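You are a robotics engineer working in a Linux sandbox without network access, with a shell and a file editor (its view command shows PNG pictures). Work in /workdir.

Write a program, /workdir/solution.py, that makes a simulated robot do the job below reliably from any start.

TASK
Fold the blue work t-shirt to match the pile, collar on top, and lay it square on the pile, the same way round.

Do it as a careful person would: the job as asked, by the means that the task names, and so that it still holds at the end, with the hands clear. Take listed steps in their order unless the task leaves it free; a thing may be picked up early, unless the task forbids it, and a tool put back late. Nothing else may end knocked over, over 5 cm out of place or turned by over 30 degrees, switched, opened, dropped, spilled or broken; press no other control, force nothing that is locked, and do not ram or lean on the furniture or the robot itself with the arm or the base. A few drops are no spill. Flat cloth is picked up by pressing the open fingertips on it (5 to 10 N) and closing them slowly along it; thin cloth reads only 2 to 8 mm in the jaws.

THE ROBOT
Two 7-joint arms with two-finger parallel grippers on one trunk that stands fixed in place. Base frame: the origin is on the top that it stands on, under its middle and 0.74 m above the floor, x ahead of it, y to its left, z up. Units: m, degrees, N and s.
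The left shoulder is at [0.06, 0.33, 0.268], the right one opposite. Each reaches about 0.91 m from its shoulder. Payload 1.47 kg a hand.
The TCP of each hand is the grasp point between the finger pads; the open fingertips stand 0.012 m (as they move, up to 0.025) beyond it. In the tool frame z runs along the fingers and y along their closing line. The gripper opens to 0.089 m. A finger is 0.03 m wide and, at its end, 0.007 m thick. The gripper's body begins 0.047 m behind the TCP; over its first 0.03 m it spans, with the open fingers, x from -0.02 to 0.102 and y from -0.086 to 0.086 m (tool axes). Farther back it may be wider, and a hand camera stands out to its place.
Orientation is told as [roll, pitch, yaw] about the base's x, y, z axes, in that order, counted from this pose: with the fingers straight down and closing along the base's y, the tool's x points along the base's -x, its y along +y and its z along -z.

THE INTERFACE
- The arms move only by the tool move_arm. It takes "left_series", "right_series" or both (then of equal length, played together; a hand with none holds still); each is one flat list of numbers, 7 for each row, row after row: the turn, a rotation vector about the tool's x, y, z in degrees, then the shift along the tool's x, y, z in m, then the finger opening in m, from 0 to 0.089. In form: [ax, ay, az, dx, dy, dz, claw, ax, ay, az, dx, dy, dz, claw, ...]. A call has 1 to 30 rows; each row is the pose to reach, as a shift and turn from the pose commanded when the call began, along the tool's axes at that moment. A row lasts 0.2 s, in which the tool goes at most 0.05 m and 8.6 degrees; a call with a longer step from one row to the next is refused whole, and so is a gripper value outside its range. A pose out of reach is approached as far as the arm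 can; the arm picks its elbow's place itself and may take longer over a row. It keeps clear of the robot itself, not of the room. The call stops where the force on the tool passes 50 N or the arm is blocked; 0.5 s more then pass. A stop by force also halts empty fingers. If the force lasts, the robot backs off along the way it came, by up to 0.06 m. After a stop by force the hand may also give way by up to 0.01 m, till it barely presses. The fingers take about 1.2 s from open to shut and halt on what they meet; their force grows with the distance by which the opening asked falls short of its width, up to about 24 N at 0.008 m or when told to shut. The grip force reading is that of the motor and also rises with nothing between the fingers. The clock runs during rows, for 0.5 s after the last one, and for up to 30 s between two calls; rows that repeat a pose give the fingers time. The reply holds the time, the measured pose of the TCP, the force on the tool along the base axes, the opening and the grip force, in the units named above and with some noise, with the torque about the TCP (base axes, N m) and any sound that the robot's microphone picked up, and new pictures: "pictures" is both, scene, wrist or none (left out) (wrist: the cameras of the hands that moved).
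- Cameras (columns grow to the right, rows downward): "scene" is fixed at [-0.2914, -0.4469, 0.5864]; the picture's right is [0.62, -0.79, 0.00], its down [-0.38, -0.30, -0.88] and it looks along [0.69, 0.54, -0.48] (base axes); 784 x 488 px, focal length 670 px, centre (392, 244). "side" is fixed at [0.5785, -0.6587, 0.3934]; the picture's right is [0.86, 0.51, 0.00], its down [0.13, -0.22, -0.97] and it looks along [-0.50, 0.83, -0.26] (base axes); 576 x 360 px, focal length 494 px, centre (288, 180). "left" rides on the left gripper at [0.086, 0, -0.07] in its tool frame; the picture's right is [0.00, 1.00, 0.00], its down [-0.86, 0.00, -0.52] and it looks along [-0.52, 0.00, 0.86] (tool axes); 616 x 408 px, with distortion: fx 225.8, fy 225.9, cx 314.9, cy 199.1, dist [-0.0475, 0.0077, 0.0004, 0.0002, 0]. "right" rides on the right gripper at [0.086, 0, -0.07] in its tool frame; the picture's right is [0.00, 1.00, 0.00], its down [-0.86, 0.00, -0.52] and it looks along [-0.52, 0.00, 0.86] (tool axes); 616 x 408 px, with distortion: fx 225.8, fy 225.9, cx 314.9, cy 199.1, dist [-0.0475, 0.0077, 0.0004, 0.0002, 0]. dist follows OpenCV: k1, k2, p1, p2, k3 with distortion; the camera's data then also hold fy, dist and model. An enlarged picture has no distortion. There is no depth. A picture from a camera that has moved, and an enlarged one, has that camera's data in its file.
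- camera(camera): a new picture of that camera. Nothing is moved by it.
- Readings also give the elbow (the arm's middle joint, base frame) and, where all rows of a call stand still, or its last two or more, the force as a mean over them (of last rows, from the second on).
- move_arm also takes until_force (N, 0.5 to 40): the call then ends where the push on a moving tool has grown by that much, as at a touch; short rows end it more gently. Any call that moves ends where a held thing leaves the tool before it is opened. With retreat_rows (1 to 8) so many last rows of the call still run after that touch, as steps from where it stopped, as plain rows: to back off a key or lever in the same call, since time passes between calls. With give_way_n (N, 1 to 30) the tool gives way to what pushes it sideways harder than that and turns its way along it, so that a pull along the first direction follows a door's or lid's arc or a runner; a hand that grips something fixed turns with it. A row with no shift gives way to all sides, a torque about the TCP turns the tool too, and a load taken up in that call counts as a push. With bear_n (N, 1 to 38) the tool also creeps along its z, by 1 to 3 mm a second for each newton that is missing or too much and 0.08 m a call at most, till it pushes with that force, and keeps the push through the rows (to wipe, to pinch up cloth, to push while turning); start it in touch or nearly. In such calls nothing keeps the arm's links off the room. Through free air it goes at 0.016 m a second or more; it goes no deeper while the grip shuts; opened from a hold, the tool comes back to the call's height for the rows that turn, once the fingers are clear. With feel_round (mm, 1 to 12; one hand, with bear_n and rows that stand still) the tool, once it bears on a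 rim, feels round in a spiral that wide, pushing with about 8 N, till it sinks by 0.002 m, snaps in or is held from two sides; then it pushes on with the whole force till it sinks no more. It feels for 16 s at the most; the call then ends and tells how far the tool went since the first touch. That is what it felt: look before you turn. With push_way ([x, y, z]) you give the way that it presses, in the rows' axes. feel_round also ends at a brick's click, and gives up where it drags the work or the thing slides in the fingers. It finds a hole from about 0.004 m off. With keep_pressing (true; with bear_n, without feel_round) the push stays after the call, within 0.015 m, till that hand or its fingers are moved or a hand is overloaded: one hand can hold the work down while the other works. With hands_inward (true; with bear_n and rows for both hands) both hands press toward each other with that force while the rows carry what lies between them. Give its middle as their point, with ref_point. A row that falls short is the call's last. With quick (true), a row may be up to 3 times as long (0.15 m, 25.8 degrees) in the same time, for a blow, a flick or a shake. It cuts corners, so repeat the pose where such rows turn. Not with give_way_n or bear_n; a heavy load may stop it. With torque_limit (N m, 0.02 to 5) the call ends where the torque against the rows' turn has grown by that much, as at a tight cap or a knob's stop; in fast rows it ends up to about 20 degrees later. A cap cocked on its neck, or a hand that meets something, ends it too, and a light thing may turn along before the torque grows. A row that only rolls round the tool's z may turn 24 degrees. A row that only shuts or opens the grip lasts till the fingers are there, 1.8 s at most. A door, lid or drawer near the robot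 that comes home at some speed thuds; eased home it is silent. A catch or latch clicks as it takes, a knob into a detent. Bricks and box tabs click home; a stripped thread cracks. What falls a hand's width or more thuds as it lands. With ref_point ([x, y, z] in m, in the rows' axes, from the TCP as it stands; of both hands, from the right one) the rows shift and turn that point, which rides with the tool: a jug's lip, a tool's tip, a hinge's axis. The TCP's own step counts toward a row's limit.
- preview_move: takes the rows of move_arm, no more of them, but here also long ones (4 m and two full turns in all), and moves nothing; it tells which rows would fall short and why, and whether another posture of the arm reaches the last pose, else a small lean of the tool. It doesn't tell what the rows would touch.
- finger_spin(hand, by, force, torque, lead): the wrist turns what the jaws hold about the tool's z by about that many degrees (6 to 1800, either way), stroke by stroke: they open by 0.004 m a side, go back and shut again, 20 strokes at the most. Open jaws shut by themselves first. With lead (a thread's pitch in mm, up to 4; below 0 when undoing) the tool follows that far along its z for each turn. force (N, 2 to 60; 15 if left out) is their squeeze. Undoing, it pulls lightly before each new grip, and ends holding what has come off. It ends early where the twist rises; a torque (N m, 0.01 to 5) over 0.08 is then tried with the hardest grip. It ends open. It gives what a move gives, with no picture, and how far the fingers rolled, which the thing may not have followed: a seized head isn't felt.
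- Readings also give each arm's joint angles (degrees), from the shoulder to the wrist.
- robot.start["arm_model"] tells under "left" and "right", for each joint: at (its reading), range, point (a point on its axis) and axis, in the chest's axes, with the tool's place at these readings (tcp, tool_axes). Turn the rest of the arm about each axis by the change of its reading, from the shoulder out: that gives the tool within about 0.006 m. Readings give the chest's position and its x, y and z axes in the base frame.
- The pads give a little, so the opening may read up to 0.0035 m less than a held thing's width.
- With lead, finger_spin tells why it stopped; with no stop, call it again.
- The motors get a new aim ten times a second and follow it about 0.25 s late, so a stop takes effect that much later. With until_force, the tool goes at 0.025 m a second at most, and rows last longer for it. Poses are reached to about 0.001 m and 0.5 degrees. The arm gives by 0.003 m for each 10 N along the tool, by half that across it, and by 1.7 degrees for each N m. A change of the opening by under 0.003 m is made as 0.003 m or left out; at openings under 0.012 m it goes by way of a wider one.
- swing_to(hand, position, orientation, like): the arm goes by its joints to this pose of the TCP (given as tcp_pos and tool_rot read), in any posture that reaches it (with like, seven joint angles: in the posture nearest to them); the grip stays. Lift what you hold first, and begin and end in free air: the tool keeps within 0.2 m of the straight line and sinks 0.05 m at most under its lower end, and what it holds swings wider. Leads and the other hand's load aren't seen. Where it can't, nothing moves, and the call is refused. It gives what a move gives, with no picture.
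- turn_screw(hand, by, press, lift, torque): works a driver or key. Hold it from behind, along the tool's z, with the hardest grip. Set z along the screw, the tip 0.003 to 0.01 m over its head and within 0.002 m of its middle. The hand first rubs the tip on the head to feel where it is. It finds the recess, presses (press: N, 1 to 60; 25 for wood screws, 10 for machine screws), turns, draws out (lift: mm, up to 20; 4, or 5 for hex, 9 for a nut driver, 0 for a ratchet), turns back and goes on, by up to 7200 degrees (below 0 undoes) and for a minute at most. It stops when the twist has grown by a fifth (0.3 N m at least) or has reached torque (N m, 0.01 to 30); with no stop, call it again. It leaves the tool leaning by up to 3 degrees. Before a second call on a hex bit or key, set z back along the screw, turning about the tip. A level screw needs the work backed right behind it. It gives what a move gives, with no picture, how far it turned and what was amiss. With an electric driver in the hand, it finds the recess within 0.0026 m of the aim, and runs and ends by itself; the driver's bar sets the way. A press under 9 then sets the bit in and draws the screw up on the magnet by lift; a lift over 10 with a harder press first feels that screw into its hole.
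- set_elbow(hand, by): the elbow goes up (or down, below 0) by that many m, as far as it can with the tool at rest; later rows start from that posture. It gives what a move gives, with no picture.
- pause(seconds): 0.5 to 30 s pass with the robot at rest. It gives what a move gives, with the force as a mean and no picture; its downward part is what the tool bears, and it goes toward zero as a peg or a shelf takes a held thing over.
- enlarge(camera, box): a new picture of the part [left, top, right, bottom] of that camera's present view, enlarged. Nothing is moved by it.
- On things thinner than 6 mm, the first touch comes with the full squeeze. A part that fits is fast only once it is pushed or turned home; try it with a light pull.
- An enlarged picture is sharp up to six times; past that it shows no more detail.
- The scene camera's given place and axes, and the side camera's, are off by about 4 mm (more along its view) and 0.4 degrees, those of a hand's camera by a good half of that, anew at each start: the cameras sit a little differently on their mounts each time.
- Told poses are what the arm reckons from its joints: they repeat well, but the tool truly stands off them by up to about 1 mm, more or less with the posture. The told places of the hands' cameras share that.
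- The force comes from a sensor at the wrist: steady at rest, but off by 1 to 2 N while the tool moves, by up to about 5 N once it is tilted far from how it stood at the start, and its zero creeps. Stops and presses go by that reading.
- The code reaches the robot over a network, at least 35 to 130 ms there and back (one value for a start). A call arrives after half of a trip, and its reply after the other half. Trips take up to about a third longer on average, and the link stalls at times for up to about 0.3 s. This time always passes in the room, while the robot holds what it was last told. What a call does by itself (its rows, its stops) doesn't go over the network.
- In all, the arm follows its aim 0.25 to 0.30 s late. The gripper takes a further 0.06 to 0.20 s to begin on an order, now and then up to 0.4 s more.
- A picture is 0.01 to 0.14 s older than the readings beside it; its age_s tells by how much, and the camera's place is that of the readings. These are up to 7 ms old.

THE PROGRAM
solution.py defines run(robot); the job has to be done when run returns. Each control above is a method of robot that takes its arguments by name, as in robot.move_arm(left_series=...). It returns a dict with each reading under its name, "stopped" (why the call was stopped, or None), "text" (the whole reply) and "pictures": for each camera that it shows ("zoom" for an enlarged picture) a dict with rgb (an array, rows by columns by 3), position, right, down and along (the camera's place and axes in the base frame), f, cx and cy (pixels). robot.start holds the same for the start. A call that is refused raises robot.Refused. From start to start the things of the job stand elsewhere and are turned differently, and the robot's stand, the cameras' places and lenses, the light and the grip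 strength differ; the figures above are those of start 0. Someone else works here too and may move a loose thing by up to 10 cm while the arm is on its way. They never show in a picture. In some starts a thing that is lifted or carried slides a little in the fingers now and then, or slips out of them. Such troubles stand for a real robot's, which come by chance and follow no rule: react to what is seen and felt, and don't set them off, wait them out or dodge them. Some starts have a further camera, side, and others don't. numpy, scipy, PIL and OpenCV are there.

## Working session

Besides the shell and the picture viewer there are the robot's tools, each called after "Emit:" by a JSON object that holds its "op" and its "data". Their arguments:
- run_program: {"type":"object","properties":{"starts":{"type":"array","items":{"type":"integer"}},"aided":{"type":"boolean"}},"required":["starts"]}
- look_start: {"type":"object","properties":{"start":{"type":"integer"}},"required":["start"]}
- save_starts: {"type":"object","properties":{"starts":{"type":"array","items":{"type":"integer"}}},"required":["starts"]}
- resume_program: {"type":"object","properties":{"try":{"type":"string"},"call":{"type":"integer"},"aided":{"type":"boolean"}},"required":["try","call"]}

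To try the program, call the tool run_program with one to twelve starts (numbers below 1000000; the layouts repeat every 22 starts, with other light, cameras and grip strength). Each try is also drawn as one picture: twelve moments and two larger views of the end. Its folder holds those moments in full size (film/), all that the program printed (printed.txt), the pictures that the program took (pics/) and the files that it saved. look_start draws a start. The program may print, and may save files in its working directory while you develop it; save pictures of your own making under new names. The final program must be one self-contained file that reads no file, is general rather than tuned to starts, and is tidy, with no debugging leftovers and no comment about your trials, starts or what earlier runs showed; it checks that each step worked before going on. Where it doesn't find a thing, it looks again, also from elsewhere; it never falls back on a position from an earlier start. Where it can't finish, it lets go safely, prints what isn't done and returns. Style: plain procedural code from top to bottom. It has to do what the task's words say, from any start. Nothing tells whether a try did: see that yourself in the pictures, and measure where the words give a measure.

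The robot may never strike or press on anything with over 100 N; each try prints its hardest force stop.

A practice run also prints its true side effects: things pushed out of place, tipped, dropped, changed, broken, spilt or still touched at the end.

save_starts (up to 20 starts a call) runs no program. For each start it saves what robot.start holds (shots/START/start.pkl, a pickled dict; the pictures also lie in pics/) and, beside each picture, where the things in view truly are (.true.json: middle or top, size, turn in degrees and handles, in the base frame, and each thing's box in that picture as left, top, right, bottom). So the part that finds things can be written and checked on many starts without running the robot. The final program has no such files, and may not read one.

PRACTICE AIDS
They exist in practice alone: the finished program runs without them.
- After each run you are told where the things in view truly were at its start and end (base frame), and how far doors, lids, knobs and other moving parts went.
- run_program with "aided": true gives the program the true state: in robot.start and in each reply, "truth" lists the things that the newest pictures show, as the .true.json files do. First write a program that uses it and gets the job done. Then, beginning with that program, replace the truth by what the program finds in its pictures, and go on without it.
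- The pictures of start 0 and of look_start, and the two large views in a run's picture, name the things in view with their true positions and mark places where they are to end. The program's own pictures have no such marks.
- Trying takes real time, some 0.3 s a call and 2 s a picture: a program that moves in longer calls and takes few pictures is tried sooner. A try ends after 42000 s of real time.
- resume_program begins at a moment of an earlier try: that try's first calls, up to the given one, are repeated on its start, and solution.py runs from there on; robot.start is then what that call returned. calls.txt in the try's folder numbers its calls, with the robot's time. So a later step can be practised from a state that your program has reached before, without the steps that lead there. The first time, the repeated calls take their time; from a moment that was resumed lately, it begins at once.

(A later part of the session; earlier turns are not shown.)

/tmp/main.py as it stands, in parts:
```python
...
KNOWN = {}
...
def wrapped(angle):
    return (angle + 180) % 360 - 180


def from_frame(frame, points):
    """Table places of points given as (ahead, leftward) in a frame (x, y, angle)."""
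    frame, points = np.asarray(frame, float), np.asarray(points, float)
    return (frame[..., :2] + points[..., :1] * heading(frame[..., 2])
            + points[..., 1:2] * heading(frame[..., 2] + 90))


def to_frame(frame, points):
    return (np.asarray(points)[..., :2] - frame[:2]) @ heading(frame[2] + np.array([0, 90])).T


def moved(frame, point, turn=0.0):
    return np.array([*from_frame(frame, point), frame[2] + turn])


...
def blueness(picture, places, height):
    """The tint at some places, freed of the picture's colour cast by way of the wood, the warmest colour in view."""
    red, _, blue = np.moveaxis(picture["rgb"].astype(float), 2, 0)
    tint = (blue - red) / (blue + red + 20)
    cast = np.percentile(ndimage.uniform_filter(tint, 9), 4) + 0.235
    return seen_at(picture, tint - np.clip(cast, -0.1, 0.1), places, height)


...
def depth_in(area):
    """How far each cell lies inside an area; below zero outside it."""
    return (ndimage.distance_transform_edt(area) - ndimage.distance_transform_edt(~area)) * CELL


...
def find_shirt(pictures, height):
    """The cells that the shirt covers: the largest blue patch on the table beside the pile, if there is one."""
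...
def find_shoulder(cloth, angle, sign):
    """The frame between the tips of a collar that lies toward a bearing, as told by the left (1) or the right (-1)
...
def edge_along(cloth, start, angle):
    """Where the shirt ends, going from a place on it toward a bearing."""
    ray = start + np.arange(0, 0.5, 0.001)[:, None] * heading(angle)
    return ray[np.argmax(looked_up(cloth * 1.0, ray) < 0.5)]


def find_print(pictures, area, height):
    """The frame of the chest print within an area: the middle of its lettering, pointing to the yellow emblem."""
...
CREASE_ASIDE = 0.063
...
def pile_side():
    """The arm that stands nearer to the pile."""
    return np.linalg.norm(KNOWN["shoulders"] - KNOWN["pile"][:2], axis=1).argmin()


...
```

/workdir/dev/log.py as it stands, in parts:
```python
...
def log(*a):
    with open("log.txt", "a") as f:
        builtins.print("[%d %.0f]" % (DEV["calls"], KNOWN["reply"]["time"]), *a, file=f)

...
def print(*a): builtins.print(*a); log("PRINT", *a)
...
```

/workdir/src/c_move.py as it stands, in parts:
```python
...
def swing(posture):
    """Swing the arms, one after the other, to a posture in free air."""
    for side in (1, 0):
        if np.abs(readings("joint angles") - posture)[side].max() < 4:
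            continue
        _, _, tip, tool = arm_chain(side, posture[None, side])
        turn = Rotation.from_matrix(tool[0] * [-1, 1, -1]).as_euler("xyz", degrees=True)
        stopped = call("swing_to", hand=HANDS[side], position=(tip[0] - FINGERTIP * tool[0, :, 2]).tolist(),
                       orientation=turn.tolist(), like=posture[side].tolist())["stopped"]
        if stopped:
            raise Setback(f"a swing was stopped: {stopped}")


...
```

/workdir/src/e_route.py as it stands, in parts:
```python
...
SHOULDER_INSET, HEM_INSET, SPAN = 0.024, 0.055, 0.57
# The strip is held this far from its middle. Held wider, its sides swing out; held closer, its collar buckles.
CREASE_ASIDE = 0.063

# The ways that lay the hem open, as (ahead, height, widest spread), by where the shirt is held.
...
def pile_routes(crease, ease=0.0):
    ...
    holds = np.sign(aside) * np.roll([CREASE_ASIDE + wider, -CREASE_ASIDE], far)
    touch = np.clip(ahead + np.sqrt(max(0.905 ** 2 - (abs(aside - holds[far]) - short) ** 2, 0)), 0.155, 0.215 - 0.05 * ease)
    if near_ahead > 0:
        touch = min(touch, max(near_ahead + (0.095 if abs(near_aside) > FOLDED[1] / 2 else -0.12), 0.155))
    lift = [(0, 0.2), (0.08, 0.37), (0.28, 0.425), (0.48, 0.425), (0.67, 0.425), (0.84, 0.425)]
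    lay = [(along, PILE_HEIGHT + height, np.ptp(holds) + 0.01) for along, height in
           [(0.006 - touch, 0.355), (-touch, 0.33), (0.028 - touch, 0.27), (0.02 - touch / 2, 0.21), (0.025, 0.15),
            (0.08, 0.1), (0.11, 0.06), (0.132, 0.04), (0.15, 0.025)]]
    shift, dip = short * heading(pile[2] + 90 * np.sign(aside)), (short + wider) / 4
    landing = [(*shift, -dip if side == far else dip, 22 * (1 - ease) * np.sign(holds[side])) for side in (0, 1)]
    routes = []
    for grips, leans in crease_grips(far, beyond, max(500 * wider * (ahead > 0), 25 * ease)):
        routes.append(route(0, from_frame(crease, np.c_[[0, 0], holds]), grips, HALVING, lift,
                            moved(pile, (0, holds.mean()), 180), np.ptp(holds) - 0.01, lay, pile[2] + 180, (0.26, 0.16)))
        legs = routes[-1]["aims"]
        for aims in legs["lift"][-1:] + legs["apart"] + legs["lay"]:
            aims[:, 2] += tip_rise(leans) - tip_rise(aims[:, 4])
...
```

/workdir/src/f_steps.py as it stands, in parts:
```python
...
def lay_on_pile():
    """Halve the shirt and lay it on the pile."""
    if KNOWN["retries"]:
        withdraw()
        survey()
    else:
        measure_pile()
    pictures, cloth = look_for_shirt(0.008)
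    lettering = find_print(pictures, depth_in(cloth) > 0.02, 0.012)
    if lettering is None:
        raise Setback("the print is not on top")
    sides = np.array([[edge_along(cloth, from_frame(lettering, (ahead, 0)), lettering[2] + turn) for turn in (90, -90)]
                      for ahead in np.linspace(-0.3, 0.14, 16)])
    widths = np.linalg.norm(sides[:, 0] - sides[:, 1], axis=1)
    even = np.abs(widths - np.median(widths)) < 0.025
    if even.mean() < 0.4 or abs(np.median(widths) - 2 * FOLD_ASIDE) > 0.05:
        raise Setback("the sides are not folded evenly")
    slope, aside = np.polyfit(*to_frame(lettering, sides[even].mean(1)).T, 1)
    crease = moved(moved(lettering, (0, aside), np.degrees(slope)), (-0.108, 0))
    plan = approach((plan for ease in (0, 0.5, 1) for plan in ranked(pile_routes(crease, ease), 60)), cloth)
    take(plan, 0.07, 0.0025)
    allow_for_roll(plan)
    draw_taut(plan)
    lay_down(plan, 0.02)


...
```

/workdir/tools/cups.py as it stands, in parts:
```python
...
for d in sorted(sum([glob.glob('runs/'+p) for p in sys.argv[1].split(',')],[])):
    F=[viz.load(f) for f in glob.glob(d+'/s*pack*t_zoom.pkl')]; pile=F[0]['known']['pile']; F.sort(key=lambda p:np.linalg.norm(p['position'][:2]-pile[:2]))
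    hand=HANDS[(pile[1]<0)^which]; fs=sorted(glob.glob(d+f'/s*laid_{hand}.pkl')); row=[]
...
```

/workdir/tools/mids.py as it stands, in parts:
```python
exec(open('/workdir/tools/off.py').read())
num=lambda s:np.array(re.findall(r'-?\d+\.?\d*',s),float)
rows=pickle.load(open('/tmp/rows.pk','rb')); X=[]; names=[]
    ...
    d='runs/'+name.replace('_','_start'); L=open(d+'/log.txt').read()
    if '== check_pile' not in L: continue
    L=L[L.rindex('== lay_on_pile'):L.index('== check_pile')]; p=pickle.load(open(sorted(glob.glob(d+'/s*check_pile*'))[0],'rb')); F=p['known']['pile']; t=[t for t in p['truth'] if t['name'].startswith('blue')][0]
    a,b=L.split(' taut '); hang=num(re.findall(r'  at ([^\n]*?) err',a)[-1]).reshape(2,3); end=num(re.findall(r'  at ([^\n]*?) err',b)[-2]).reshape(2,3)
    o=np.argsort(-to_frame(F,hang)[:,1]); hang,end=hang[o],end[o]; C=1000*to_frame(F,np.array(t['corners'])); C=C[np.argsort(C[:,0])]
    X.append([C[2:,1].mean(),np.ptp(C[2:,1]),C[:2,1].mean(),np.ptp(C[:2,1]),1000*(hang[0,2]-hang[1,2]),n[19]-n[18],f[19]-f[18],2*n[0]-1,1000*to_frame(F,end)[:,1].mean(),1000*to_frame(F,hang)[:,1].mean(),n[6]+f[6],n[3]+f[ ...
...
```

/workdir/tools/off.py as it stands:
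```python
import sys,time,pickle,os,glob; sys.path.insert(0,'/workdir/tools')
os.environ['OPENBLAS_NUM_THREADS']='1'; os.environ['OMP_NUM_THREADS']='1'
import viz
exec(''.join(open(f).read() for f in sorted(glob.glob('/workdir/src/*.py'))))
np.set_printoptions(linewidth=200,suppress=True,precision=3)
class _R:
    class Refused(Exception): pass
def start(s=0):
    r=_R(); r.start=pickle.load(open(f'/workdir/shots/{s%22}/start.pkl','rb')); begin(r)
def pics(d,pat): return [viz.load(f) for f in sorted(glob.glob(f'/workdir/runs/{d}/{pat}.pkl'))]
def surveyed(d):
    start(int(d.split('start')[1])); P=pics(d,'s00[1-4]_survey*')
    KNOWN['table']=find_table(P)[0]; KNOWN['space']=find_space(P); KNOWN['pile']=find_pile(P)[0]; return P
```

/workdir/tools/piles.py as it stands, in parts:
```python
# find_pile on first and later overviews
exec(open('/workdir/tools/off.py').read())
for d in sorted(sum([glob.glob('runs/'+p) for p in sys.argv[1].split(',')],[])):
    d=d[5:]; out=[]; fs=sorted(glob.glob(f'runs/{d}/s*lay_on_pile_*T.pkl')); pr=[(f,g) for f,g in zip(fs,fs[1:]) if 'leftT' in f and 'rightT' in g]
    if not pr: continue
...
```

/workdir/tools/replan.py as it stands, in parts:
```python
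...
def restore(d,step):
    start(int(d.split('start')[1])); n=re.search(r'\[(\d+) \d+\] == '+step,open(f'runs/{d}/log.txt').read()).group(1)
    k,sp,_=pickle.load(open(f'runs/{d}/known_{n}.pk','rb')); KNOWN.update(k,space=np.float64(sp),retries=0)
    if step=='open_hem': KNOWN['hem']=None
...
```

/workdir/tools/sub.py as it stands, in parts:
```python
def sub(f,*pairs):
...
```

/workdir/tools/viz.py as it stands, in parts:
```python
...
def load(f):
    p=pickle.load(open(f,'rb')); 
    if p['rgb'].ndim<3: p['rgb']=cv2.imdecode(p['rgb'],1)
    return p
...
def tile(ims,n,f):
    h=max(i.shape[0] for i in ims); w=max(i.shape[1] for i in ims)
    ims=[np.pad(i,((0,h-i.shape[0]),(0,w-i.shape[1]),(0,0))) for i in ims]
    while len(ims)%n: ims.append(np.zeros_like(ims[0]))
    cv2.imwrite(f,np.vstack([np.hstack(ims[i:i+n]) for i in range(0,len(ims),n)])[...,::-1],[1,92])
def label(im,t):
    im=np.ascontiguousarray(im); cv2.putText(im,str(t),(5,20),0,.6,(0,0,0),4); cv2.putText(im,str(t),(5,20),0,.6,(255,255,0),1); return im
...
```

```bash
cd /workdir && cat > tools/edges.py <<'E'
# outline of the stack in the pile's frame (mm; + = near side) and the true corners
exec(open('/workdir/tools/off.py').read())
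num=lambda s:np.array(re.findall(r'-?\d+\.?\d*',s),float)
KIND={**{k:'A' for k in (0,6,10)},**{k:'B' for k in (1,5,9,11,12,18,19,21)},15:'b',16:'b',**{k:'C' for k in (2,7,17)},**{k:'D' for k in (3,4,8,13,14,20)}}
out=[]
for d in sorted(sum([glob.glob('runs/'+a) for a in sys.argv[1].split(',')],[])):
    fs=sorted(glob.glob(d+'/s*pack*t_zoom.pkl'))
    if not fs: continue
    P=[viz.load(f) for f in fs]; F=P[0]['known']['pile']; P.sort(key=lambda p:np.linalg.norm(p['position'][:2]-F[:2])); p=P[0]
    L=np.stack(np.meshgrid(*[np.arange(-.23,.23,.001)]*2,indexing='ij'),-1)
    m=ndimage.binary_fill_holes(ndimage.binary_opening(np.nan_to_num(blueness(p,from_frame(F,L),.07))>0.02,iterations=2))
    lab=ndimage.label(m)[0]; Q=L[lab==lab[230,230]]*1000
    band=lambda a,b:Q[(Q[:,0]>a)&(Q[:,0]<b),1]
    s=int(d.split('start')[1]); line=f"{KIND[s%22]}{s%22:<2} {d[5:8]}/{s:<3} sh {band(80,200).max():4.0f} {band(80,200).min():4.0f} mid {band(-40,40).max():4.0f} {band(-40,40).min():4.0f} back {band(-200,-80).max():4.0f} {band(-200,-80).min():4.0f} len {Q[:,0].max():4.0f} {Q[:,0].min():4.0f}"
    T=open(d+'/log.txt').read(); T=T[T.rindex('== lay_on_pile'):T.index('== check_pile')]
    o=[0,1] if F[1]>0 else [1,0]
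    line+=' w '+str(num(re.findall(r'pinched.*(\[.*?\])',T)[-1])[o])
    outs=[num(x)[o].astype(int) for x in re.findall(r' out (\[.*?\])',T)]
    if outs: line+=' out '+' '.join(str(x) for x in (outs[-6],outs[-4],outs[-3],outs[-2]))
    for t in p['truth'] or []:
        if t['name'].startswith('blue'):
            g=lambda q:np.round(to_frame(F,np.array(q))*1000).astype(int); C=sorted(map(g,t['corners']),key=lambda c:(c[0]<0,-c[1]))
            line+=f" N {g(t['neck'])} C {g(t['centre'])} y {[int(c[1]) for c in C]} top {t['top_z']}"
    out.append(line)
print('\n'.join(sorted(out)))
E
python3 tools/edges.py '036*,037*,038*'
```

```text
A0  036/110 sh  140 -163 mid  136 -154 back  131 -144 len  187 -182 w [7.1 7.1]
A10 036/120 sh  136 -162 mid  135 -156 back  135 -143 len  187 -180 w [7.1 7.1]
A10 038/164 sh  138 -135 mid  143 -136 back  139 -140 len  174 -190 w [7.7 6.8] out [10 47] [21 56] [14 40] [ 3 46] N [155  35] C [-17   6] y [137, -132, 134, -124] top 0.101
A6  036/116 sh  136 -170 mid  135 -166 back  136 -152 len  194 -179 w [6.8 6.8]
A6  037/138 sh  142 -159 mid  141 -161 back  132 -150 len  185 -180 w [7.9 6.8] out [ 9 37] [13 53] [ 7 42] [-1 51] N [166   9] C [-9 -5] y [143, -160, 129, -132] top 0.101
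B1  036/111 sh  152 -135 mid  149 -138 back  145 -140 len  177 -184 w [8.4 8.4]
B11 038/143 sh  133 -145 mid  135 -146 back  135 -138 len  189 -184 w [8.3 6.7] out [10 43] [ 5 59] [ 4 43] [-1 42] N [166   7] C [-14  -2] y [113, -142, 131, -130] top 0.099
B12 036/122 sh  142 -160 mid  140 -159 back  134 -156 len  184 -191 w [6.7 7.2]
B18 036/128 sh  148 -137 mid  144 -140 back  136 -140 len  186 -186 w [8.3 6.7]
B19 036/129 sh  157 -149 mid  149 -143 back  135 -137 len  189 -188 w [6.4 7.1]
B21 038/153 sh  143 -166 mid  139 -152 back  138 -144 len  181 -186 w [7.5 8.2] out [ 8 47] [ 2 66] [ 3 46] [-1 46] N [162 -22] C [-12  -4] y [133, -166, 128, -131] top 0.1
B5  038/137 sh  135 -148 mid  136 -145 back  136 -139 len  178 -188 w [8.8 8.4] out [10 45] [-2 80] [ 3 49] [ 1 43] N [160  -6] C [-18  -4] y [116, -142, 123, -132] top 0.105
B9  038/141 sh  148 -149 mid  144 -146 back  142 -144 len  188 -187 w [7.6 7.9] out [11 41] [-7 55] [ 1 40] [ 2 41] N [166 -18] C [-14   1] y [143, -149, 135, -131] top 0.099
C17 036/127 sh  137 -161 mid  135 -160 back  137 -149 len  184 -184 w [6.8 6.4]
C17 038/149 sh  148 -173 mid  143 -164 back  135 -156 len  189 -185 w [7.6 7.6] out [10 44] [-1 80] [-3 44] [ 2 39] N [173 -14] C [-11 -14] y [141, -149, 131, -142] top 0.099
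C2  038/156 sh  153 -136 mid  141 -142 back  132 -142 len  194 -179 w [6.7 6.7] out [11 45] [-1 81] [ 1 48] [15 52] N [176   0] C [-9 -4] y [148, -129, 121, -142] top 0.102
C7  036/117 sh  150 -145 mid  144 -148 back  136 -148 len  197 -181 w [7.1 6.8]
D13 037/145 sh  133 -157 mid  134 -156 back  132 -145 len  185 -182 w [7.2 8.4] out [20 -1] [15  8] [13  0] [10  5] N [163 -18] C [-16  -5] y [127, -146, 123, -132] top 0.102
D14 038/146 sh  145 -144 mid  144 -143 back  136 -139 len  192 -184 w [8.  6.3] out [20 -4] [21  7] [21 -7] [24 -3] N [168   3] C [-13   2] y [132, -142, 119, -128] top 0.103
D20 038/152 sh  147 -137 mid  142 -137 back  133 -138 len  184 -180 w [6.6 7. ] out [20 -2] [15 12] [19 -5] [13  2] N [161  12] C [-17  -1] y [128, -123, 123, -135] top 0.103
D3  036/113 sh  152 -137 mid  149 -138 back  136 -139 len  192 -179 w [7.9 7.3]
D3  037/135 sh  157 -145 mid  153 -142 back  134 -138 len  192 -186 w [8.4 6.5] out [21 -4] [14 11] [16 -5] [23 -4] N [174  20] C [-12   3] y [151, -140, 125, -133] top 0.1
D4  038/136 sh  133 -145 mid  139 -142 back  141 -139 len  181 -184 w [7.6 6.8] out [20 -2] [17 10] [16 -4] [20 -2] N [161   2] C [-14  -2] y [111, -145, 136, -138] top 0.102
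D8  036/118 sh  151 -136 mid  144 -136 back  133 -137 len  188 -181 w [6.4 7.2]
D8  037/140 sh  156 -136 mid  151 -137 back  135 -138 len  186 -182 w [5.2 6.8] out [21 -3] [13 16] [15 -4] [21 -4] N [172   8] C [-11   0] y [114, -122, 116, -129] top 0.109
b15 038/169 sh  148 -147 mid  145 -140 back  137 -137 len  178 -181 w [7.6 8.5] out [11 41] [-5 58] [ 0 41] [ 0 40] N [155   2] C [-17   6] y [152, -143, 126, -130] top 0.105
b16 038/148 sh  139 -154 mid  144 -147 back  145 -137 len  179 -189 w [8.5 7.6] out [ 9 45] [ 8 53] [ 8 44] [ 3 47] N [161   5] C [-14   1] y [129, -157, 134, -125] top 0.104
```

```bash
cd /workdir && ls shots/0 shots/0/pics 2>/dev/null | head -20; python3 - <<'E'
import json,glob
for s in (0,1,2,3):
    for f in sorted(glob.glob(f'shots/{s}/**/*scene*.true.json',recursive=True))[:1]:
        T=json.load(open(f)); T=T if isinstance(T,list) else T.get('things',T)
        for t in T: print(s,{k:v for k,v in t.items() if k!='box'} if isinstance(t,dict) else t)
E
```

```text
shots/0:
pics
start.pkl

shots/0/pics:
000_left.json
000_left.png
000_left.true.json
000_right.json
000_right.png
000_right.true.json
000_scene.json
000_scene.png
000_scene.true.json
000_side.json
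000_side.png
000_side.true.json
0 {'name': 'blue work t-shirt', 'centre': [0.246, -0.046, 0.019], 'corners': [[0.386, -0.333, 0.007], [0.176, 0.225, 0.002], [0.084, 0.225, 0.003], [0.299, -0.308, 0.007]], 'top_z': 0.066, 'own_corners': [[0.33, -0.265, 0.002], [0.164, 0.165, 0.001], [0.09, 0.211, 0.021], [0.361, -0.33, 0.013]], 'lies_open': 0.3, 'neck': [0.156, -0.067, 0.015]}
1 {'name': 'blue work t-shirt', 'centre': [0.218, 0.029, 0.022], 'corners': [[0.482, -0.152, 0.006], [0.016, 0.226, 0.002], [-0.067, 0.171, 0.002], [0.424, -0.181, 0.013]], 'top_z': 0.094, 'own_corners': [[0.403, -0.118, 0.002], [0.044, 0.171, 0.002], [-0.056, 0.157, 0.02], [0.461, -0.167, 0.009]], 'lies_open': 0.28, 'neck': [0.208, 0.021, 0.047]}
1 {'name': 'folded work t-shirt', 'centre': [0.596, -0.427, 0.049], 'size': [0.286, 0.372, 0.02], 'yaw': 127.0, 'tilt': 0, 'foot_top_z': [0.039, 0.059]}
1 {'name': 'folded work t-shirt', 'centre': [0.58, -0.424, 0.029], 'size': [0.286, 0.372, 0.02], 'yaw': 129.0, 'tilt': 0, 'foot_top_z': [0.016, 0.041]}
1 {'name': 'folded work t-shirt', 'centre': [0.58, -0.432, 0.009], 'size': [0.286, 0.372, 0.02], 'yaw': 126.0, 'tilt': 0, 'foot_top_z': [-0.004, 0.022]}
2 {'name': 'blue work t-shirt', 'centre': [0.234, -0.007, 0.019], 'corners': [[0.177, 0.303, 0.007], [0.17, -0.233, 0.009], [0.324, -0.314, 0.007], [0.255, 0.243, 0.019]], 'top_z': 0.067, 'own_corners': [[0.213, 0.228, 0.002], [0.253, -0.237, 0.002], [0.309, -0.301, 0.017], [0.197, 0.288, 0.016]], 'lies_open': 0.3, 'neck': [0.345, -0.014, 0.011]}
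2 {'name': 'folded work t-shirt', 'centre': [0.225, 0.575, 0.049], 'size': [0.286, 0.372, 0.02], 'yaw': -95.0, 'tilt': 0, 'foot_top_z': [0.039, 0.059]}
2 {'name': 'folded work t-shirt', 'centre': [0.234, 0.564, 0.029], 'size': [0.286, 0.372, 0.02], 'yaw': -94.0, 'tilt': 0, 'foot_top_z': [0.016, 0.041]}
3 {'name': 'blue work t-shirt', 'centre': [0.293, 0.327, 0.019], 'corners': [[0.332, 0.606, 0.002], [0.244, 0.643, 0.002], [0.249, 0.046, 0.008], [0.305, 0.016, 0.008]], 'top_z': 0.072, 'own_corners': [[0.279, 0.09, 0.002], [0.301, 0.55, 0.002], [0.243, 0.627, 0.018], [0.28, 0.023, 0.012]], 'lies_open': 0.3, 'neck': [0.209, 0.361, 0.034]}
3 {'name': 'folded work t-shirt', 'centre': [0.362, -0.247, 0.049], 'size': [0.286, 0.372, 0.02], 'yaw': 95.0, 'tilt': 0, 'foot_top_z': [0.039, 0.059]}
3 {'name': 'folded work t-shirt', 'centre': [0.353, -0.249, 0.029], 'size': [0.286, 0.372, 0.02], 'yaw': 96.0, 'tilt': 0, 'foot_top_z': [0.016, 0.041]}
3 {'name': 'folded work t-shirt', 'centre': [0.347, -0.253, 0.009], 'size': [0.286, 0.372, 0.02], 'yaw': 93.0, 'tilt': 0, 'foot_top_z': [-0.004, 0.022]}
```

```bash
cd /workdir && cat > tools/beyond.py <<'E'
exec(open('/workdir/tools/off.py').read())
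out=[]
for d in sorted(glob.glob('runs/03[678]*')):
    fs=sorted(glob.glob(d+'/known_*.pk'),key=lambda f:int(f.split('_')[-1][:-3])); K=pickle.load(open(fs[-1],'rb'))[0]; KNOWN.update(K)
    pile,far=K['pile'],1-pile_side(); (ahead, aside), (na, ns) = to_frame(pile, KNOWN["shoulders"][[far, 1 - far]])
    beyond = abs(aside) - np.sqrt(max(0.89 ** 2 - (abs(ahead) + 0.16) ** 2, 0))
    wider, short = np.clip(beyond - CREASE_ASIDE, 0, 0.022), np.clip(beyond - CREASE_ASIDE - 0.022, 0, 0.02) * (ahead < 0)
    holds = np.sign(aside) * np.roll([CREASE_ASIDE + wider, -CREASE_ASIDE], far)
    touch = np.clip(ahead + np.sqrt(max(0.905 ** 2 - (abs(aside - holds[far]) - short) ** 2, 0)), 0.155, 0.215)
    s=int(d.split('start')[1]); out.append((s%22,s,*np.round([ahead,aside,na,ns,beyond,wider,short,touch],3).tolist()))
for o in sorted(out): print(*o)
E
python3 tools/beyond.py
```

```text
0 110 0.167 -0.913 0.138 -0.254 0.086 0.022 0.0 0.215
1 111 -0.033 -0.927 0.366 -0.401 0.058 0.0 0.0 0.215
2 156 -0.074 -0.922 -0.14 -0.265 0.064 0.001 0.0 0.212
3 113 0.253 -0.598 0.308 0.06 -0.19 0.0 0.0 0.215
3 135 0.256 -0.6 0.311 0.058 -0.187 0.0 0.0 0.215
4 136 0.331 -0.579 0.309 0.081 -0.163 0.0 0.0 0.215
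5 137 -0.323 -0.868 0.199 -0.464 0.12 0.022 0.02 0.165
6 116 0.226 -0.885 0.157 -0.229 0.083 0.02 0.0 0.215
6 138 0.223 -0.887 0.157 -0.231 0.084 0.021 0.0 0.215
7 117 -0.193 -0.91 -0.173 -0.25 0.093 0.022 0.008 0.196
8 118 0.216 -0.623 0.299 0.031 -0.184 0.0 0.0 0.215
8 140 0.213 -0.627 0.301 0.027 -0.181 0.0 0.0 0.215
9 141 -0.033 -0.878 0.422 -0.399 0.009 0.0 0.0 0.215
10 120 0.073 -0.898 0.079 -0.238 0.039 0.0 0.0 0.215
10 142 0.077 -0.9 0.082 -0.24 0.042 0.0 0.0 0.215
10 164 0.084 -0.9 0.086 -0.24 0.044 0.0 0.0 0.215
11 143 -0.038 -0.889 0.371 -0.37 0.021 0.0 0.0 0.215
12 122 -0.074 -0.912 0.332 -0.392 0.053 0.0 0.0 0.215
13 145 0.362 -0.559 0.296 0.097 -0.161 0.0 0.0 0.215
14 146 0.331 -0.554 0.305 0.105 -0.188 0.0 0.0 0.215
15 125 -0.194 -0.822 0.307 -0.392 0.006 0.0 0.0 0.215
15 147 -0.194 -0.821 0.307 -0.392 0.004 0.0 0.0 0.215
15 169 -0.199 -0.821 0.303 -0.392 0.006 0.0 0.0 0.215
16 148 -0.013 -0.865 0.356 -0.317 -0.009 0.0 0.0 0.215
17 127 -0.261 -0.89 -0.21 -0.232 0.106 0.022 0.02 0.189
17 149 -0.262 -0.885 -0.21 -0.227 0.102 0.022 0.017 0.191
18 128 -0.064 -0.925 0.339 -0.403 0.064 0.001 0.0 0.214
19 129 -0.225 -0.868 0.272 -0.434 0.065 0.002 0.0 0.194
20 152 0.205 -0.606 0.307 0.046 -0.205 0.0 0.0 0.215
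21 153 -0.015 -0.912 0.342 -0.357 0.039 0.0 0.0 0.215
```

```bash
cd /workdir && cat > tools/skew.py <<'E'
# the strip before P4 in the crease's frame (mm, + = pile's left = near side) against the landing
exec(open('/workdir/tools/off.py').read())
num=lambda s:np.array(re.findall(r'-?\d+\.?\d*',s),float)
rows=[]
for d in sorted(sum([glob.glob('runs/'+a) for a in sys.argv[1].split(',')],[])):
    fs=sorted(glob.glob(d+'/s*pack*t_zoom.pkl'))
    if not fs: continue
    P=[viz.load(f) for f in fs]; F=P[0]['known']['pile']; P.sort(key=lambda p:np.linalg.norm(p['position'][:2]-F[:2])); p=P[0]
    L=np.stack(np.meshgrid(*[np.arange(-.23,.23,.001)]*2,indexing='ij'),-1)
    m=ndimage.binary_fill_holes(ndimage.binary_opening(np.nan_to_num(blueness(p,from_frame(F,L),.07))>0.02,iterations=2))
    lab=ndimage.label(m)[0]; Q=L[lab==lab[230,230]]*1000; sh=Q[Q[:,0]>80,1]
    T=[viz.load(f) for f in sorted(glob.glob(d+'/s*lay_on_pile_*T.pkl'))[-2:]]; KNOWN.update(T[-1]['known'])
    cloth=find_shirt(T,.008); lettering=find_print(T,depth_in(cloth)>.02,.012)
    sides=np.array([[edge_along(cloth,from_frame(lettering,(a,0)),lettering[2]+t) for t in (90,-90)] for a in np.linspace(-.3,.14,16)])
    W=np.linalg.norm(sides[:,0]-sides[:,1],axis=1); even=np.abs(W-np.median(W))<.025
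    slope,aside=np.polyfit(*to_frame(lettering,sides[even].mean(1)).T,1); crease=moved(moved(lettering,(0,aside),np.degrees(slope)),(-.108,0))
    E=np.array([[to_frame(crease,edge_along(cloth,from_frame(crease,(a,0)),crease[2]+t))[1] for t in (90,-90)] for a in (.25,0,-.25)])*1000
    necks=[to_frame(crease,find_shoulder(cloth,crease[2],s)[0][:2])*1000 for s in (1,-1)]
    log=open(d+'/log.txt').read(); fin=num(re.findall(r'find_print (\[.*?\])',log)[-1])
    P3=log[:log.index('== lay_on_pile')]; hands=num(re.findall(r'  at ([^\n]*?) err',P3)[-1]).reshape(2,3); hung=np.sign(to_frame(crease,hands)[:,1].mean())
    tn=[to_frame(crease,np.array(t['neck']))*1000 for t in T[-1]['truth'] or [] if t['name'].startswith('blue')]; fn=[to_frame(F,np.array(t['neck']))*1000 for t in p['truth'] or [] if t['name'].startswith('blue')]
    s=int(d.split('start')[1])
    r=dict(s=s,lay=s%22,hung=hung,slope=np.degrees(slope),letneck=to_frame(crease,from_frame(lettering,(.23,0)))[1]*1000,E=E,tn=tn[0] if tn else [np.nan]*2,fn=fn[0] if fn else [np.nan]*2,near=sh.max(),far=sh.min(),turn=wrapped(fin[2]-F[2]),let=to_frame(F,fin[:2])[1]*1000,let0=to_frame(crease,lettering[:2])[1]*1000)
    rows.append(r); print(f"{s%22:2} {s} hung {hung:+.0f} slope {r['slope']:+.1f} let0 {r['let0']:+3.0f} letneck {r['letneck']:+3.0f} E",*E.round().astype(int),'N',np.round(r['tn']),'| N',np.round(r['fn']),f"sh {sh.max():.0f} {sh.min():.0f} mid {(sh.max()+sh.min())/2:+.0f} turn {r['turn']:+.1f} let {r['let']:+.0f}",flush=True)
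pickle.dump(rows,open('/tmp/skew.pk','wb'))
E
python3 tools/skew.py '036*,037*,038*' | sort -n
```

```text
 0 110 hung +1 slope +2.4 let0  +5 letneck  -5 E [ 124 -125] [ 131 -126] [ 129 -139] N [nan nan] | N [nan nan] sh 140 -163 mid -11 turn -2.1 let +0
 1 111 hung -1 slope -1.0 let0  -1 letneck  +3 E [ 134 -136] [ 136 -133] [ 131 -135] N [nan nan] | N [nan nan] sh 152 -135 mid +9 turn -0.4 let -1
 2 156 hung +1 slope -0.2 let0  -3 letneck  -2 E [ 132 -127] [ 125 -126] [ 121 -128] N [352.   6.] | N [176.   0.] sh 153 -136 mid +9 turn +0.5 let -5
 3 113 hung +1 slope +3.2 let0  -5 letneck -18 E [ 130 -125] [ 127 -130] [ 130 -131] N [nan nan] | N [nan nan] sh 152 -137 mid +8 turn -0.4 let -3
 3 135 hung +1 slope +1.0 let0  +9 letneck  +6 E [ 134 -123] [ 127 -130] [ 135 -121] N [349.  24.] | N [174.  20.] sh 157 -145 mid +6 turn -0.3 let +7
 4 136 hung +1 slope +1.0 let0 +10 letneck  +6 E [ 134 -133] [ 133 -135] [ 135 -115] N [334.  12.] | N [161.   2.] sh 133 -145 mid -6 turn -2.3 let +6
 5 137 hung +1 slope +0.7 let0  -6 letneck  -9 E [ 130 -127] [ 130 -132] [ 128 -116] N [340.   8.] | N [160.  -6.] sh 135 -148 mid -6 turn -1.1 let -10
 6 116 hung +1 slope -0.8 let0  -3 letneck  +1 E [ 135 -136] [ 136 -133] [ 121 -151] N [nan nan] | N [nan nan] sh 136 -170 mid -17 turn +0.0 let -8
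 6 138 hung +1 slope -1.2 let0  +1 letneck  +6 E [ 136 -135] [ 131 -130] [ 126 -117] N [343.  10.] | N [166.   9.] sh 142 -159 mid -8 turn +0.0 let -5
 7 117 hung +1 slope +1.8 let0  -4 letneck -12 E [ 131 -130] [ 133 -132] [ 127 -141] N [nan nan] | N [nan nan] sh 150 -145 mid +3 turn -2.9 let -9
 8 118 hung +1 slope +1.7 let0  +1 letneck  -6 E [ 129 -123] [ 125 -128] [ 134 -130] N [nan nan] | N [nan nan] sh 151 -136 mid +8 turn -1.9 let +2
 8 140 hung +1 slope +1.0 let0  +1 letneck  -3 E [ 129 -124] [ 126 -128] [ 130 -131] N [343.  14.] | N [172.   8.] sh 156 -136 mid +10 turn +0.8 let -2
 9 141 hung +1 slope +1.8 let0  +2 letneck  -5 E [ 135 -127] [ 132 -134] [ 135 -139] N [346.   9.] | N [166. -18.] sh 148 -149 mid -0 turn -6.8 let -9
10 120 hung +1 slope -1.0 let0  +3 letneck  +7 E [ 125 -126] [ 130 -123] [ 131 -138] N [nan nan] | N [nan nan] sh 136 -162 mid -13 turn -2.9 let -4
10 164 hung -1 slope -3.1 let0  +1 letneck +14 E [ 125 -126] [ 130 -129] [ 134 -131] N [337.   9.] | N [155.  35.] sh 138 -135 mid +2 turn +4.4 let +11
11 143 hung +1 slope -0.9 let0  +4 letneck  +7 E [ 132 -128] [ 130 -132] [ 141 -124] N [341.  14.] | N [166.   7.] sh 133 -145 mid -6 turn +0.3 let -2
12 122 hung +1 slope -0.0 let0  -5 letneck  -4 E [ 131 -124] [ 124 -131] [ 139 -120] N [nan nan] | N [nan nan] sh 142 -160 mid -9 turn -3.0 let -19
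13 145 hung -1 slope -0.6 let0  +2 letneck  +4 E [ 131 -128] [ 129 -131] [ 135 -139] N [342.   2.] | N [163. -18.] sh 133 -157 mid -12 turn -1.0 let -5
14 146 hung +1 slope +0.7 let0  +4 letneck  +1 E [ 128 -126] [ 127 -130] [ 135 -103] N [341.  17.] | N [168.   3.] sh 145 -144 mid +1 turn -1.7 let +0
15 169 hung +1 slope +1.9 let0  +3 letneck  -5 E [  77 -134] [ 128 -126] [ 139 -144] N [336.  -2.] | N [155.   2.] sh 148 -147 mid +1 turn -4.6 let +0
16 148 hung +1 slope +0.2 let0  +5 letneck  +4 E [ 137 -133] [ 132 -131] [ 138 -130] N [340.  22.] | N [161.   5.] sh 139 -154 mid -7 turn -1.5 let +7
17 127 hung -1 slope -0.5 let0  -3 letneck  -1 E [ 128 -126] [ 133 -129] [ 138 -138] N [nan nan] | N [nan nan] sh 137 -161 mid -12 turn -4.6 let -6
17 149 hung +1 slope +0.8 let0  +2 letneck  -1 E [ 135 -124] [ 131 -132] [ 122 -137] N [351.   4.] | N [173. -14.] sh 148 -173 mid -12 turn +1.9 let +0
18 128 hung +1 slope +0.8 let0  +2 letneck  -2 E [ 133 -128] [ 130 -133] [ 138 -138] N [nan nan] | N [nan nan] sh 148 -137 mid +6 turn -0.2 let -3
19 129 hung +1 slope -1.4 let0  -3 letneck  +3 E [ 132 -126] [ 124 -128] [ 132 -123] N [nan nan] | N [nan nan] sh 157 -149 mid +4 turn -1.5 let -4
20 152 hung +1 slope +0.2 let0  -4 letneck  -5 E [ 128 -122] [ 126 -129] [ 134 -149] N [341.   8.] | N [161.  12.] sh 147 -137 mid +5 turn +1.8 let -5
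21 153 hung +1 slope +1.7 let0  -3 letneck -10 E [ 128 -126] [ 128 -130] [ 135 -131] N [339.   2.] | N [162. -22.] sh 143 -166 mid -11 turn -3.3 let -7
```

```bash
cd /workdir && python3 - <<'E'
exec(open('/workdir/tools/off.py').read())
ims=[]
for f in sorted(glob.glob('runs/038*/s*packs*_zoom.pkl')):
    p=viz.load(f); h,w=p['rgb'].shape[:2]
    if w/h<.8 or w/h>1.8: continue
    s=440/w; ims.append(viz.label(np.uint8(255*(cv2.resize(p['rgb'],None,fx=s,fy=s,interpolation=cv2.INTER_AREA)/255)**.75)[:400],f.split('/')[1][9:]+f.split('pack')[1][:5]))
viz.tile(ims[:8],4,'view/b.jpg'); print(len(ims))
E
```

```text
22
```

View /workdir/view/b.jpg

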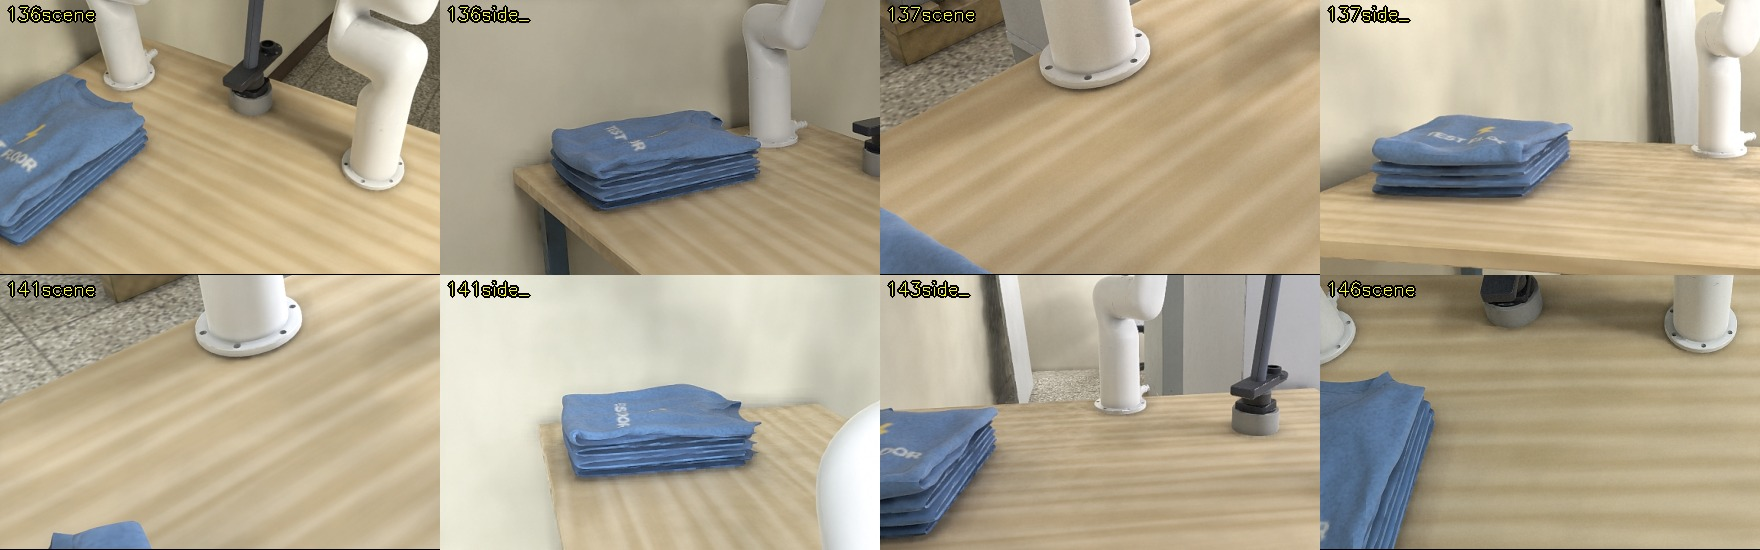

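```bash
cd /workdir && cp -r src /workdir/src_038 && python3 - <<'E'
import sys; sys.path.insert(0,'tools')
from sub import sub
import inspect; print(inspect.getsource(sub))
E
cat tools/build.sh tools/p4brief.py
```

```text
def sub(f,*pairs):
    f=f if '/' in f else 'src/'+f
    s=open(f).read()
    for a,b in zip(pairs[::2],pairs[1::2]):
        if isinstance(a,tuple): i=s.index(a[0]); j=s.index(a[1],i) if a[1] else len(s); s=s[:i]+b+s[j:]
        else:
            assert a in s,(f,a); s=s.replace(a,b)
    open(f,'w').write(s)

cd /workdir; cat src/*.py > /tmp/main.py
if [ "$1" = final ]; then cp /tmp/main.py solution.py; else cat /tmp/main.py dev/log.py $@ > solution.py; fi
python3 -m pyflakes solution.py 2>/dev/null; python3 -c "import solution" && wc -l /tmp/main.py; rm -rf __pycache__
# leans and twists of P4 plans: p4brief.py [python statement] runs...
exec(open('tools/replan.py').read())
def brief(p):
  run=p['run']; aims=np.concatenate(list(p['aims'].values()))
  F=faults(run,aims,1)**2; top=sorted([(F[:,j].sum(),NAMES[j],F[:,j].argmax()) for j in range(F.shape[1])])[::-1][:4]
  print(' cost',round(p['cost']),realinfo(run),' '.join('%s@%d:%.1f'%(n,k,v) for v,n,k in top if v>1))
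  for i in (0,1):
      _,_,tp,T=arm_chain(i,run[:,i]); I=lambda a:' '.join('%3d'%x for x in np.round(a)); K=[11,12,13,14,18]
      o=heading(bearing(aims[:,i,:2]-aims[:,1-i,:2])); out=np.degrees(np.arctan2(-(T[:,:2,2]*o).sum(1),-T[:,2,2]))
      print('   ','near' if i==pile_side() else 'far ','want %3d'%aims[2,i,4],'pinch',I(out[2:3]),'| out',I(out[K]),'| twist',I(wrapped(bearing(T[:,:2,1])-bearing(aimed_axes(aims[:,i])[:,:2,1]))[K]),'| roll',I(np.degrees(np.arcsin(T[K,2,1]))),'| err',I([1000*np.linalg.norm(held_point(tp,T)-aims[:,i,:3],axis=1)[K].max()]))
exec(sys.argv[1])
for s in sys.argv[2:]:
  P=replan(s.replace('/','_start'),'lay_on_pile'); print(s,[round(q['cost']) for q in P],end=''); brief(P[0])
```

```bash
cd /workdir && python3 - <<'E'
import sys; sys.path.insert(0,'tools')
from sub import sub
sub('e_route.py','np.roll([CREASE_ASIDE + wider, -CREASE_ASIDE], far)','np.roll([CREASE_ASIDE + wider, wider / 4 - CREASE_ASIDE], far)',
 '(short + wider) / 4','short / 4 + wider / 2')
sub('f_steps.py','crease = moved(moved(lettering, (0, aside), np.degrees(slope)), (-0.108, 0))','crease = moved(lettering, (-CREASE_BEHIND, aside - CREASE_BEHIND * slope), np.degrees(slope) / 2)')
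sub('e_route.py','''# The strip is held this far from its middle. Held wider, its sides swing out; held closer, its collar buckles.
CREASE_ASIDE = 0.063
''','''# The strip is held this far behind its lettering, and this far to either side of its middle.
# Held wider, its sides swing out; held closer, its collar buckles.
CREASE_BEHIND, CREASE_ASIDE = 0.108, 0.063
''')
E
(python3 tools/p4brief.py pass 038/149 036/110 036/117 > /tmp/o1 2>&1 &) ; python3 tools/p4brief.py pass 038/137 037/138 > /tmp/o2 2>&1; sleep 45; cat /tmp/o1 /tmp/o2
```

```text
038/149 [33, 34, 34, 46] cost 33 dq 2 hard 0.0 0.037 0.286 body 0.023 arms 0.021 Rlean@9:4.0 Rlevel@18:3.6 Llean@18:2.9 Rlean@18:2.2
    near want -10 pinch  10 | out  -4  -2   3  13  21 | twist   0   0   0   0  -2 | roll   3   1  -2  -9 -11 | err   1
    far  want  45 pinch  44 | out  72  57  47  41  29 | twist  -2   0   0   0   2 | roll   0   0   0  -1 -27 | err   2
036/110 [30, 43, 50, 50] cost 30 dq 6 hard 0.3 0.033 0.163 body 0.039 arms 0.012 Rlean@1:1.3 Rreg@18:1.0
    far  want  34 pinch  36 | out  50  45  43  44  50 | twist   0   0   0   0   1 | roll  -1   0   0   0  -2 | err   0
    near want  10 pinch  11 | out   2   6   4   2  -2 | twist   1   2  -2  -2   0 | roll  -2  -4  -3  -3  -8 | err   0
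036/117 [44, 47, 49, 66] cost 44 dq 2 hard 0.0 0.036 0.323 body 0.023 arms 0.018 Rlevel@18:7.2 Rlean@18:4.2 Rlean@9:3.7 Llevel@18:3.4
    near want  10 pinch  10 | out  -4  -1   6  16  18 | twist   0   0   0   0  -2 | roll  -2   0   4  11  16 | err   0
    far  want  45 pinch  44 | out  70  56  44  35  39 | twist   0   1   0   1  18 | roll   0   0   0  -2 -33 | err   2
038/137 [17, 21, 22, 28] cost 17 dq 1 hard 0.0 0.081 0.219 body 0.109 arms 0.016 Llean@9:3.4 Llean@9:1.4
    far  want  45 pinch  45 | out  70  57  48  44  43 | twist  -3   0   0   0   0 | roll   3   1   0   0   0 | err   1
    near want -10 pinch  10 | out  -3   1   2   1   0 | twist   0  -1   0   0   0 | roll   2   1   0   0   0 | err   0
037/138 [23, 28, 31, 31] cost 23 dq 3 hard 0.0 0.037 0.172 body 0.053 arms 0.013 Rlean@12:1.1
    far  want  34 pinch  39 | out  49  44  43  44  51 | twist   0   0   0   0   2 | roll   0   0   0   0  -3 | err   0
    near want  10 pinch   9 | out   9   8   7   4   2 | twist   5   7  -2  -2   0 | roll  -7 -12  -6  -3  -2 | err   1
```

```bash
cd /workdir && bash tools/build.sh
```

```text
1157 /tmp/main.py
```

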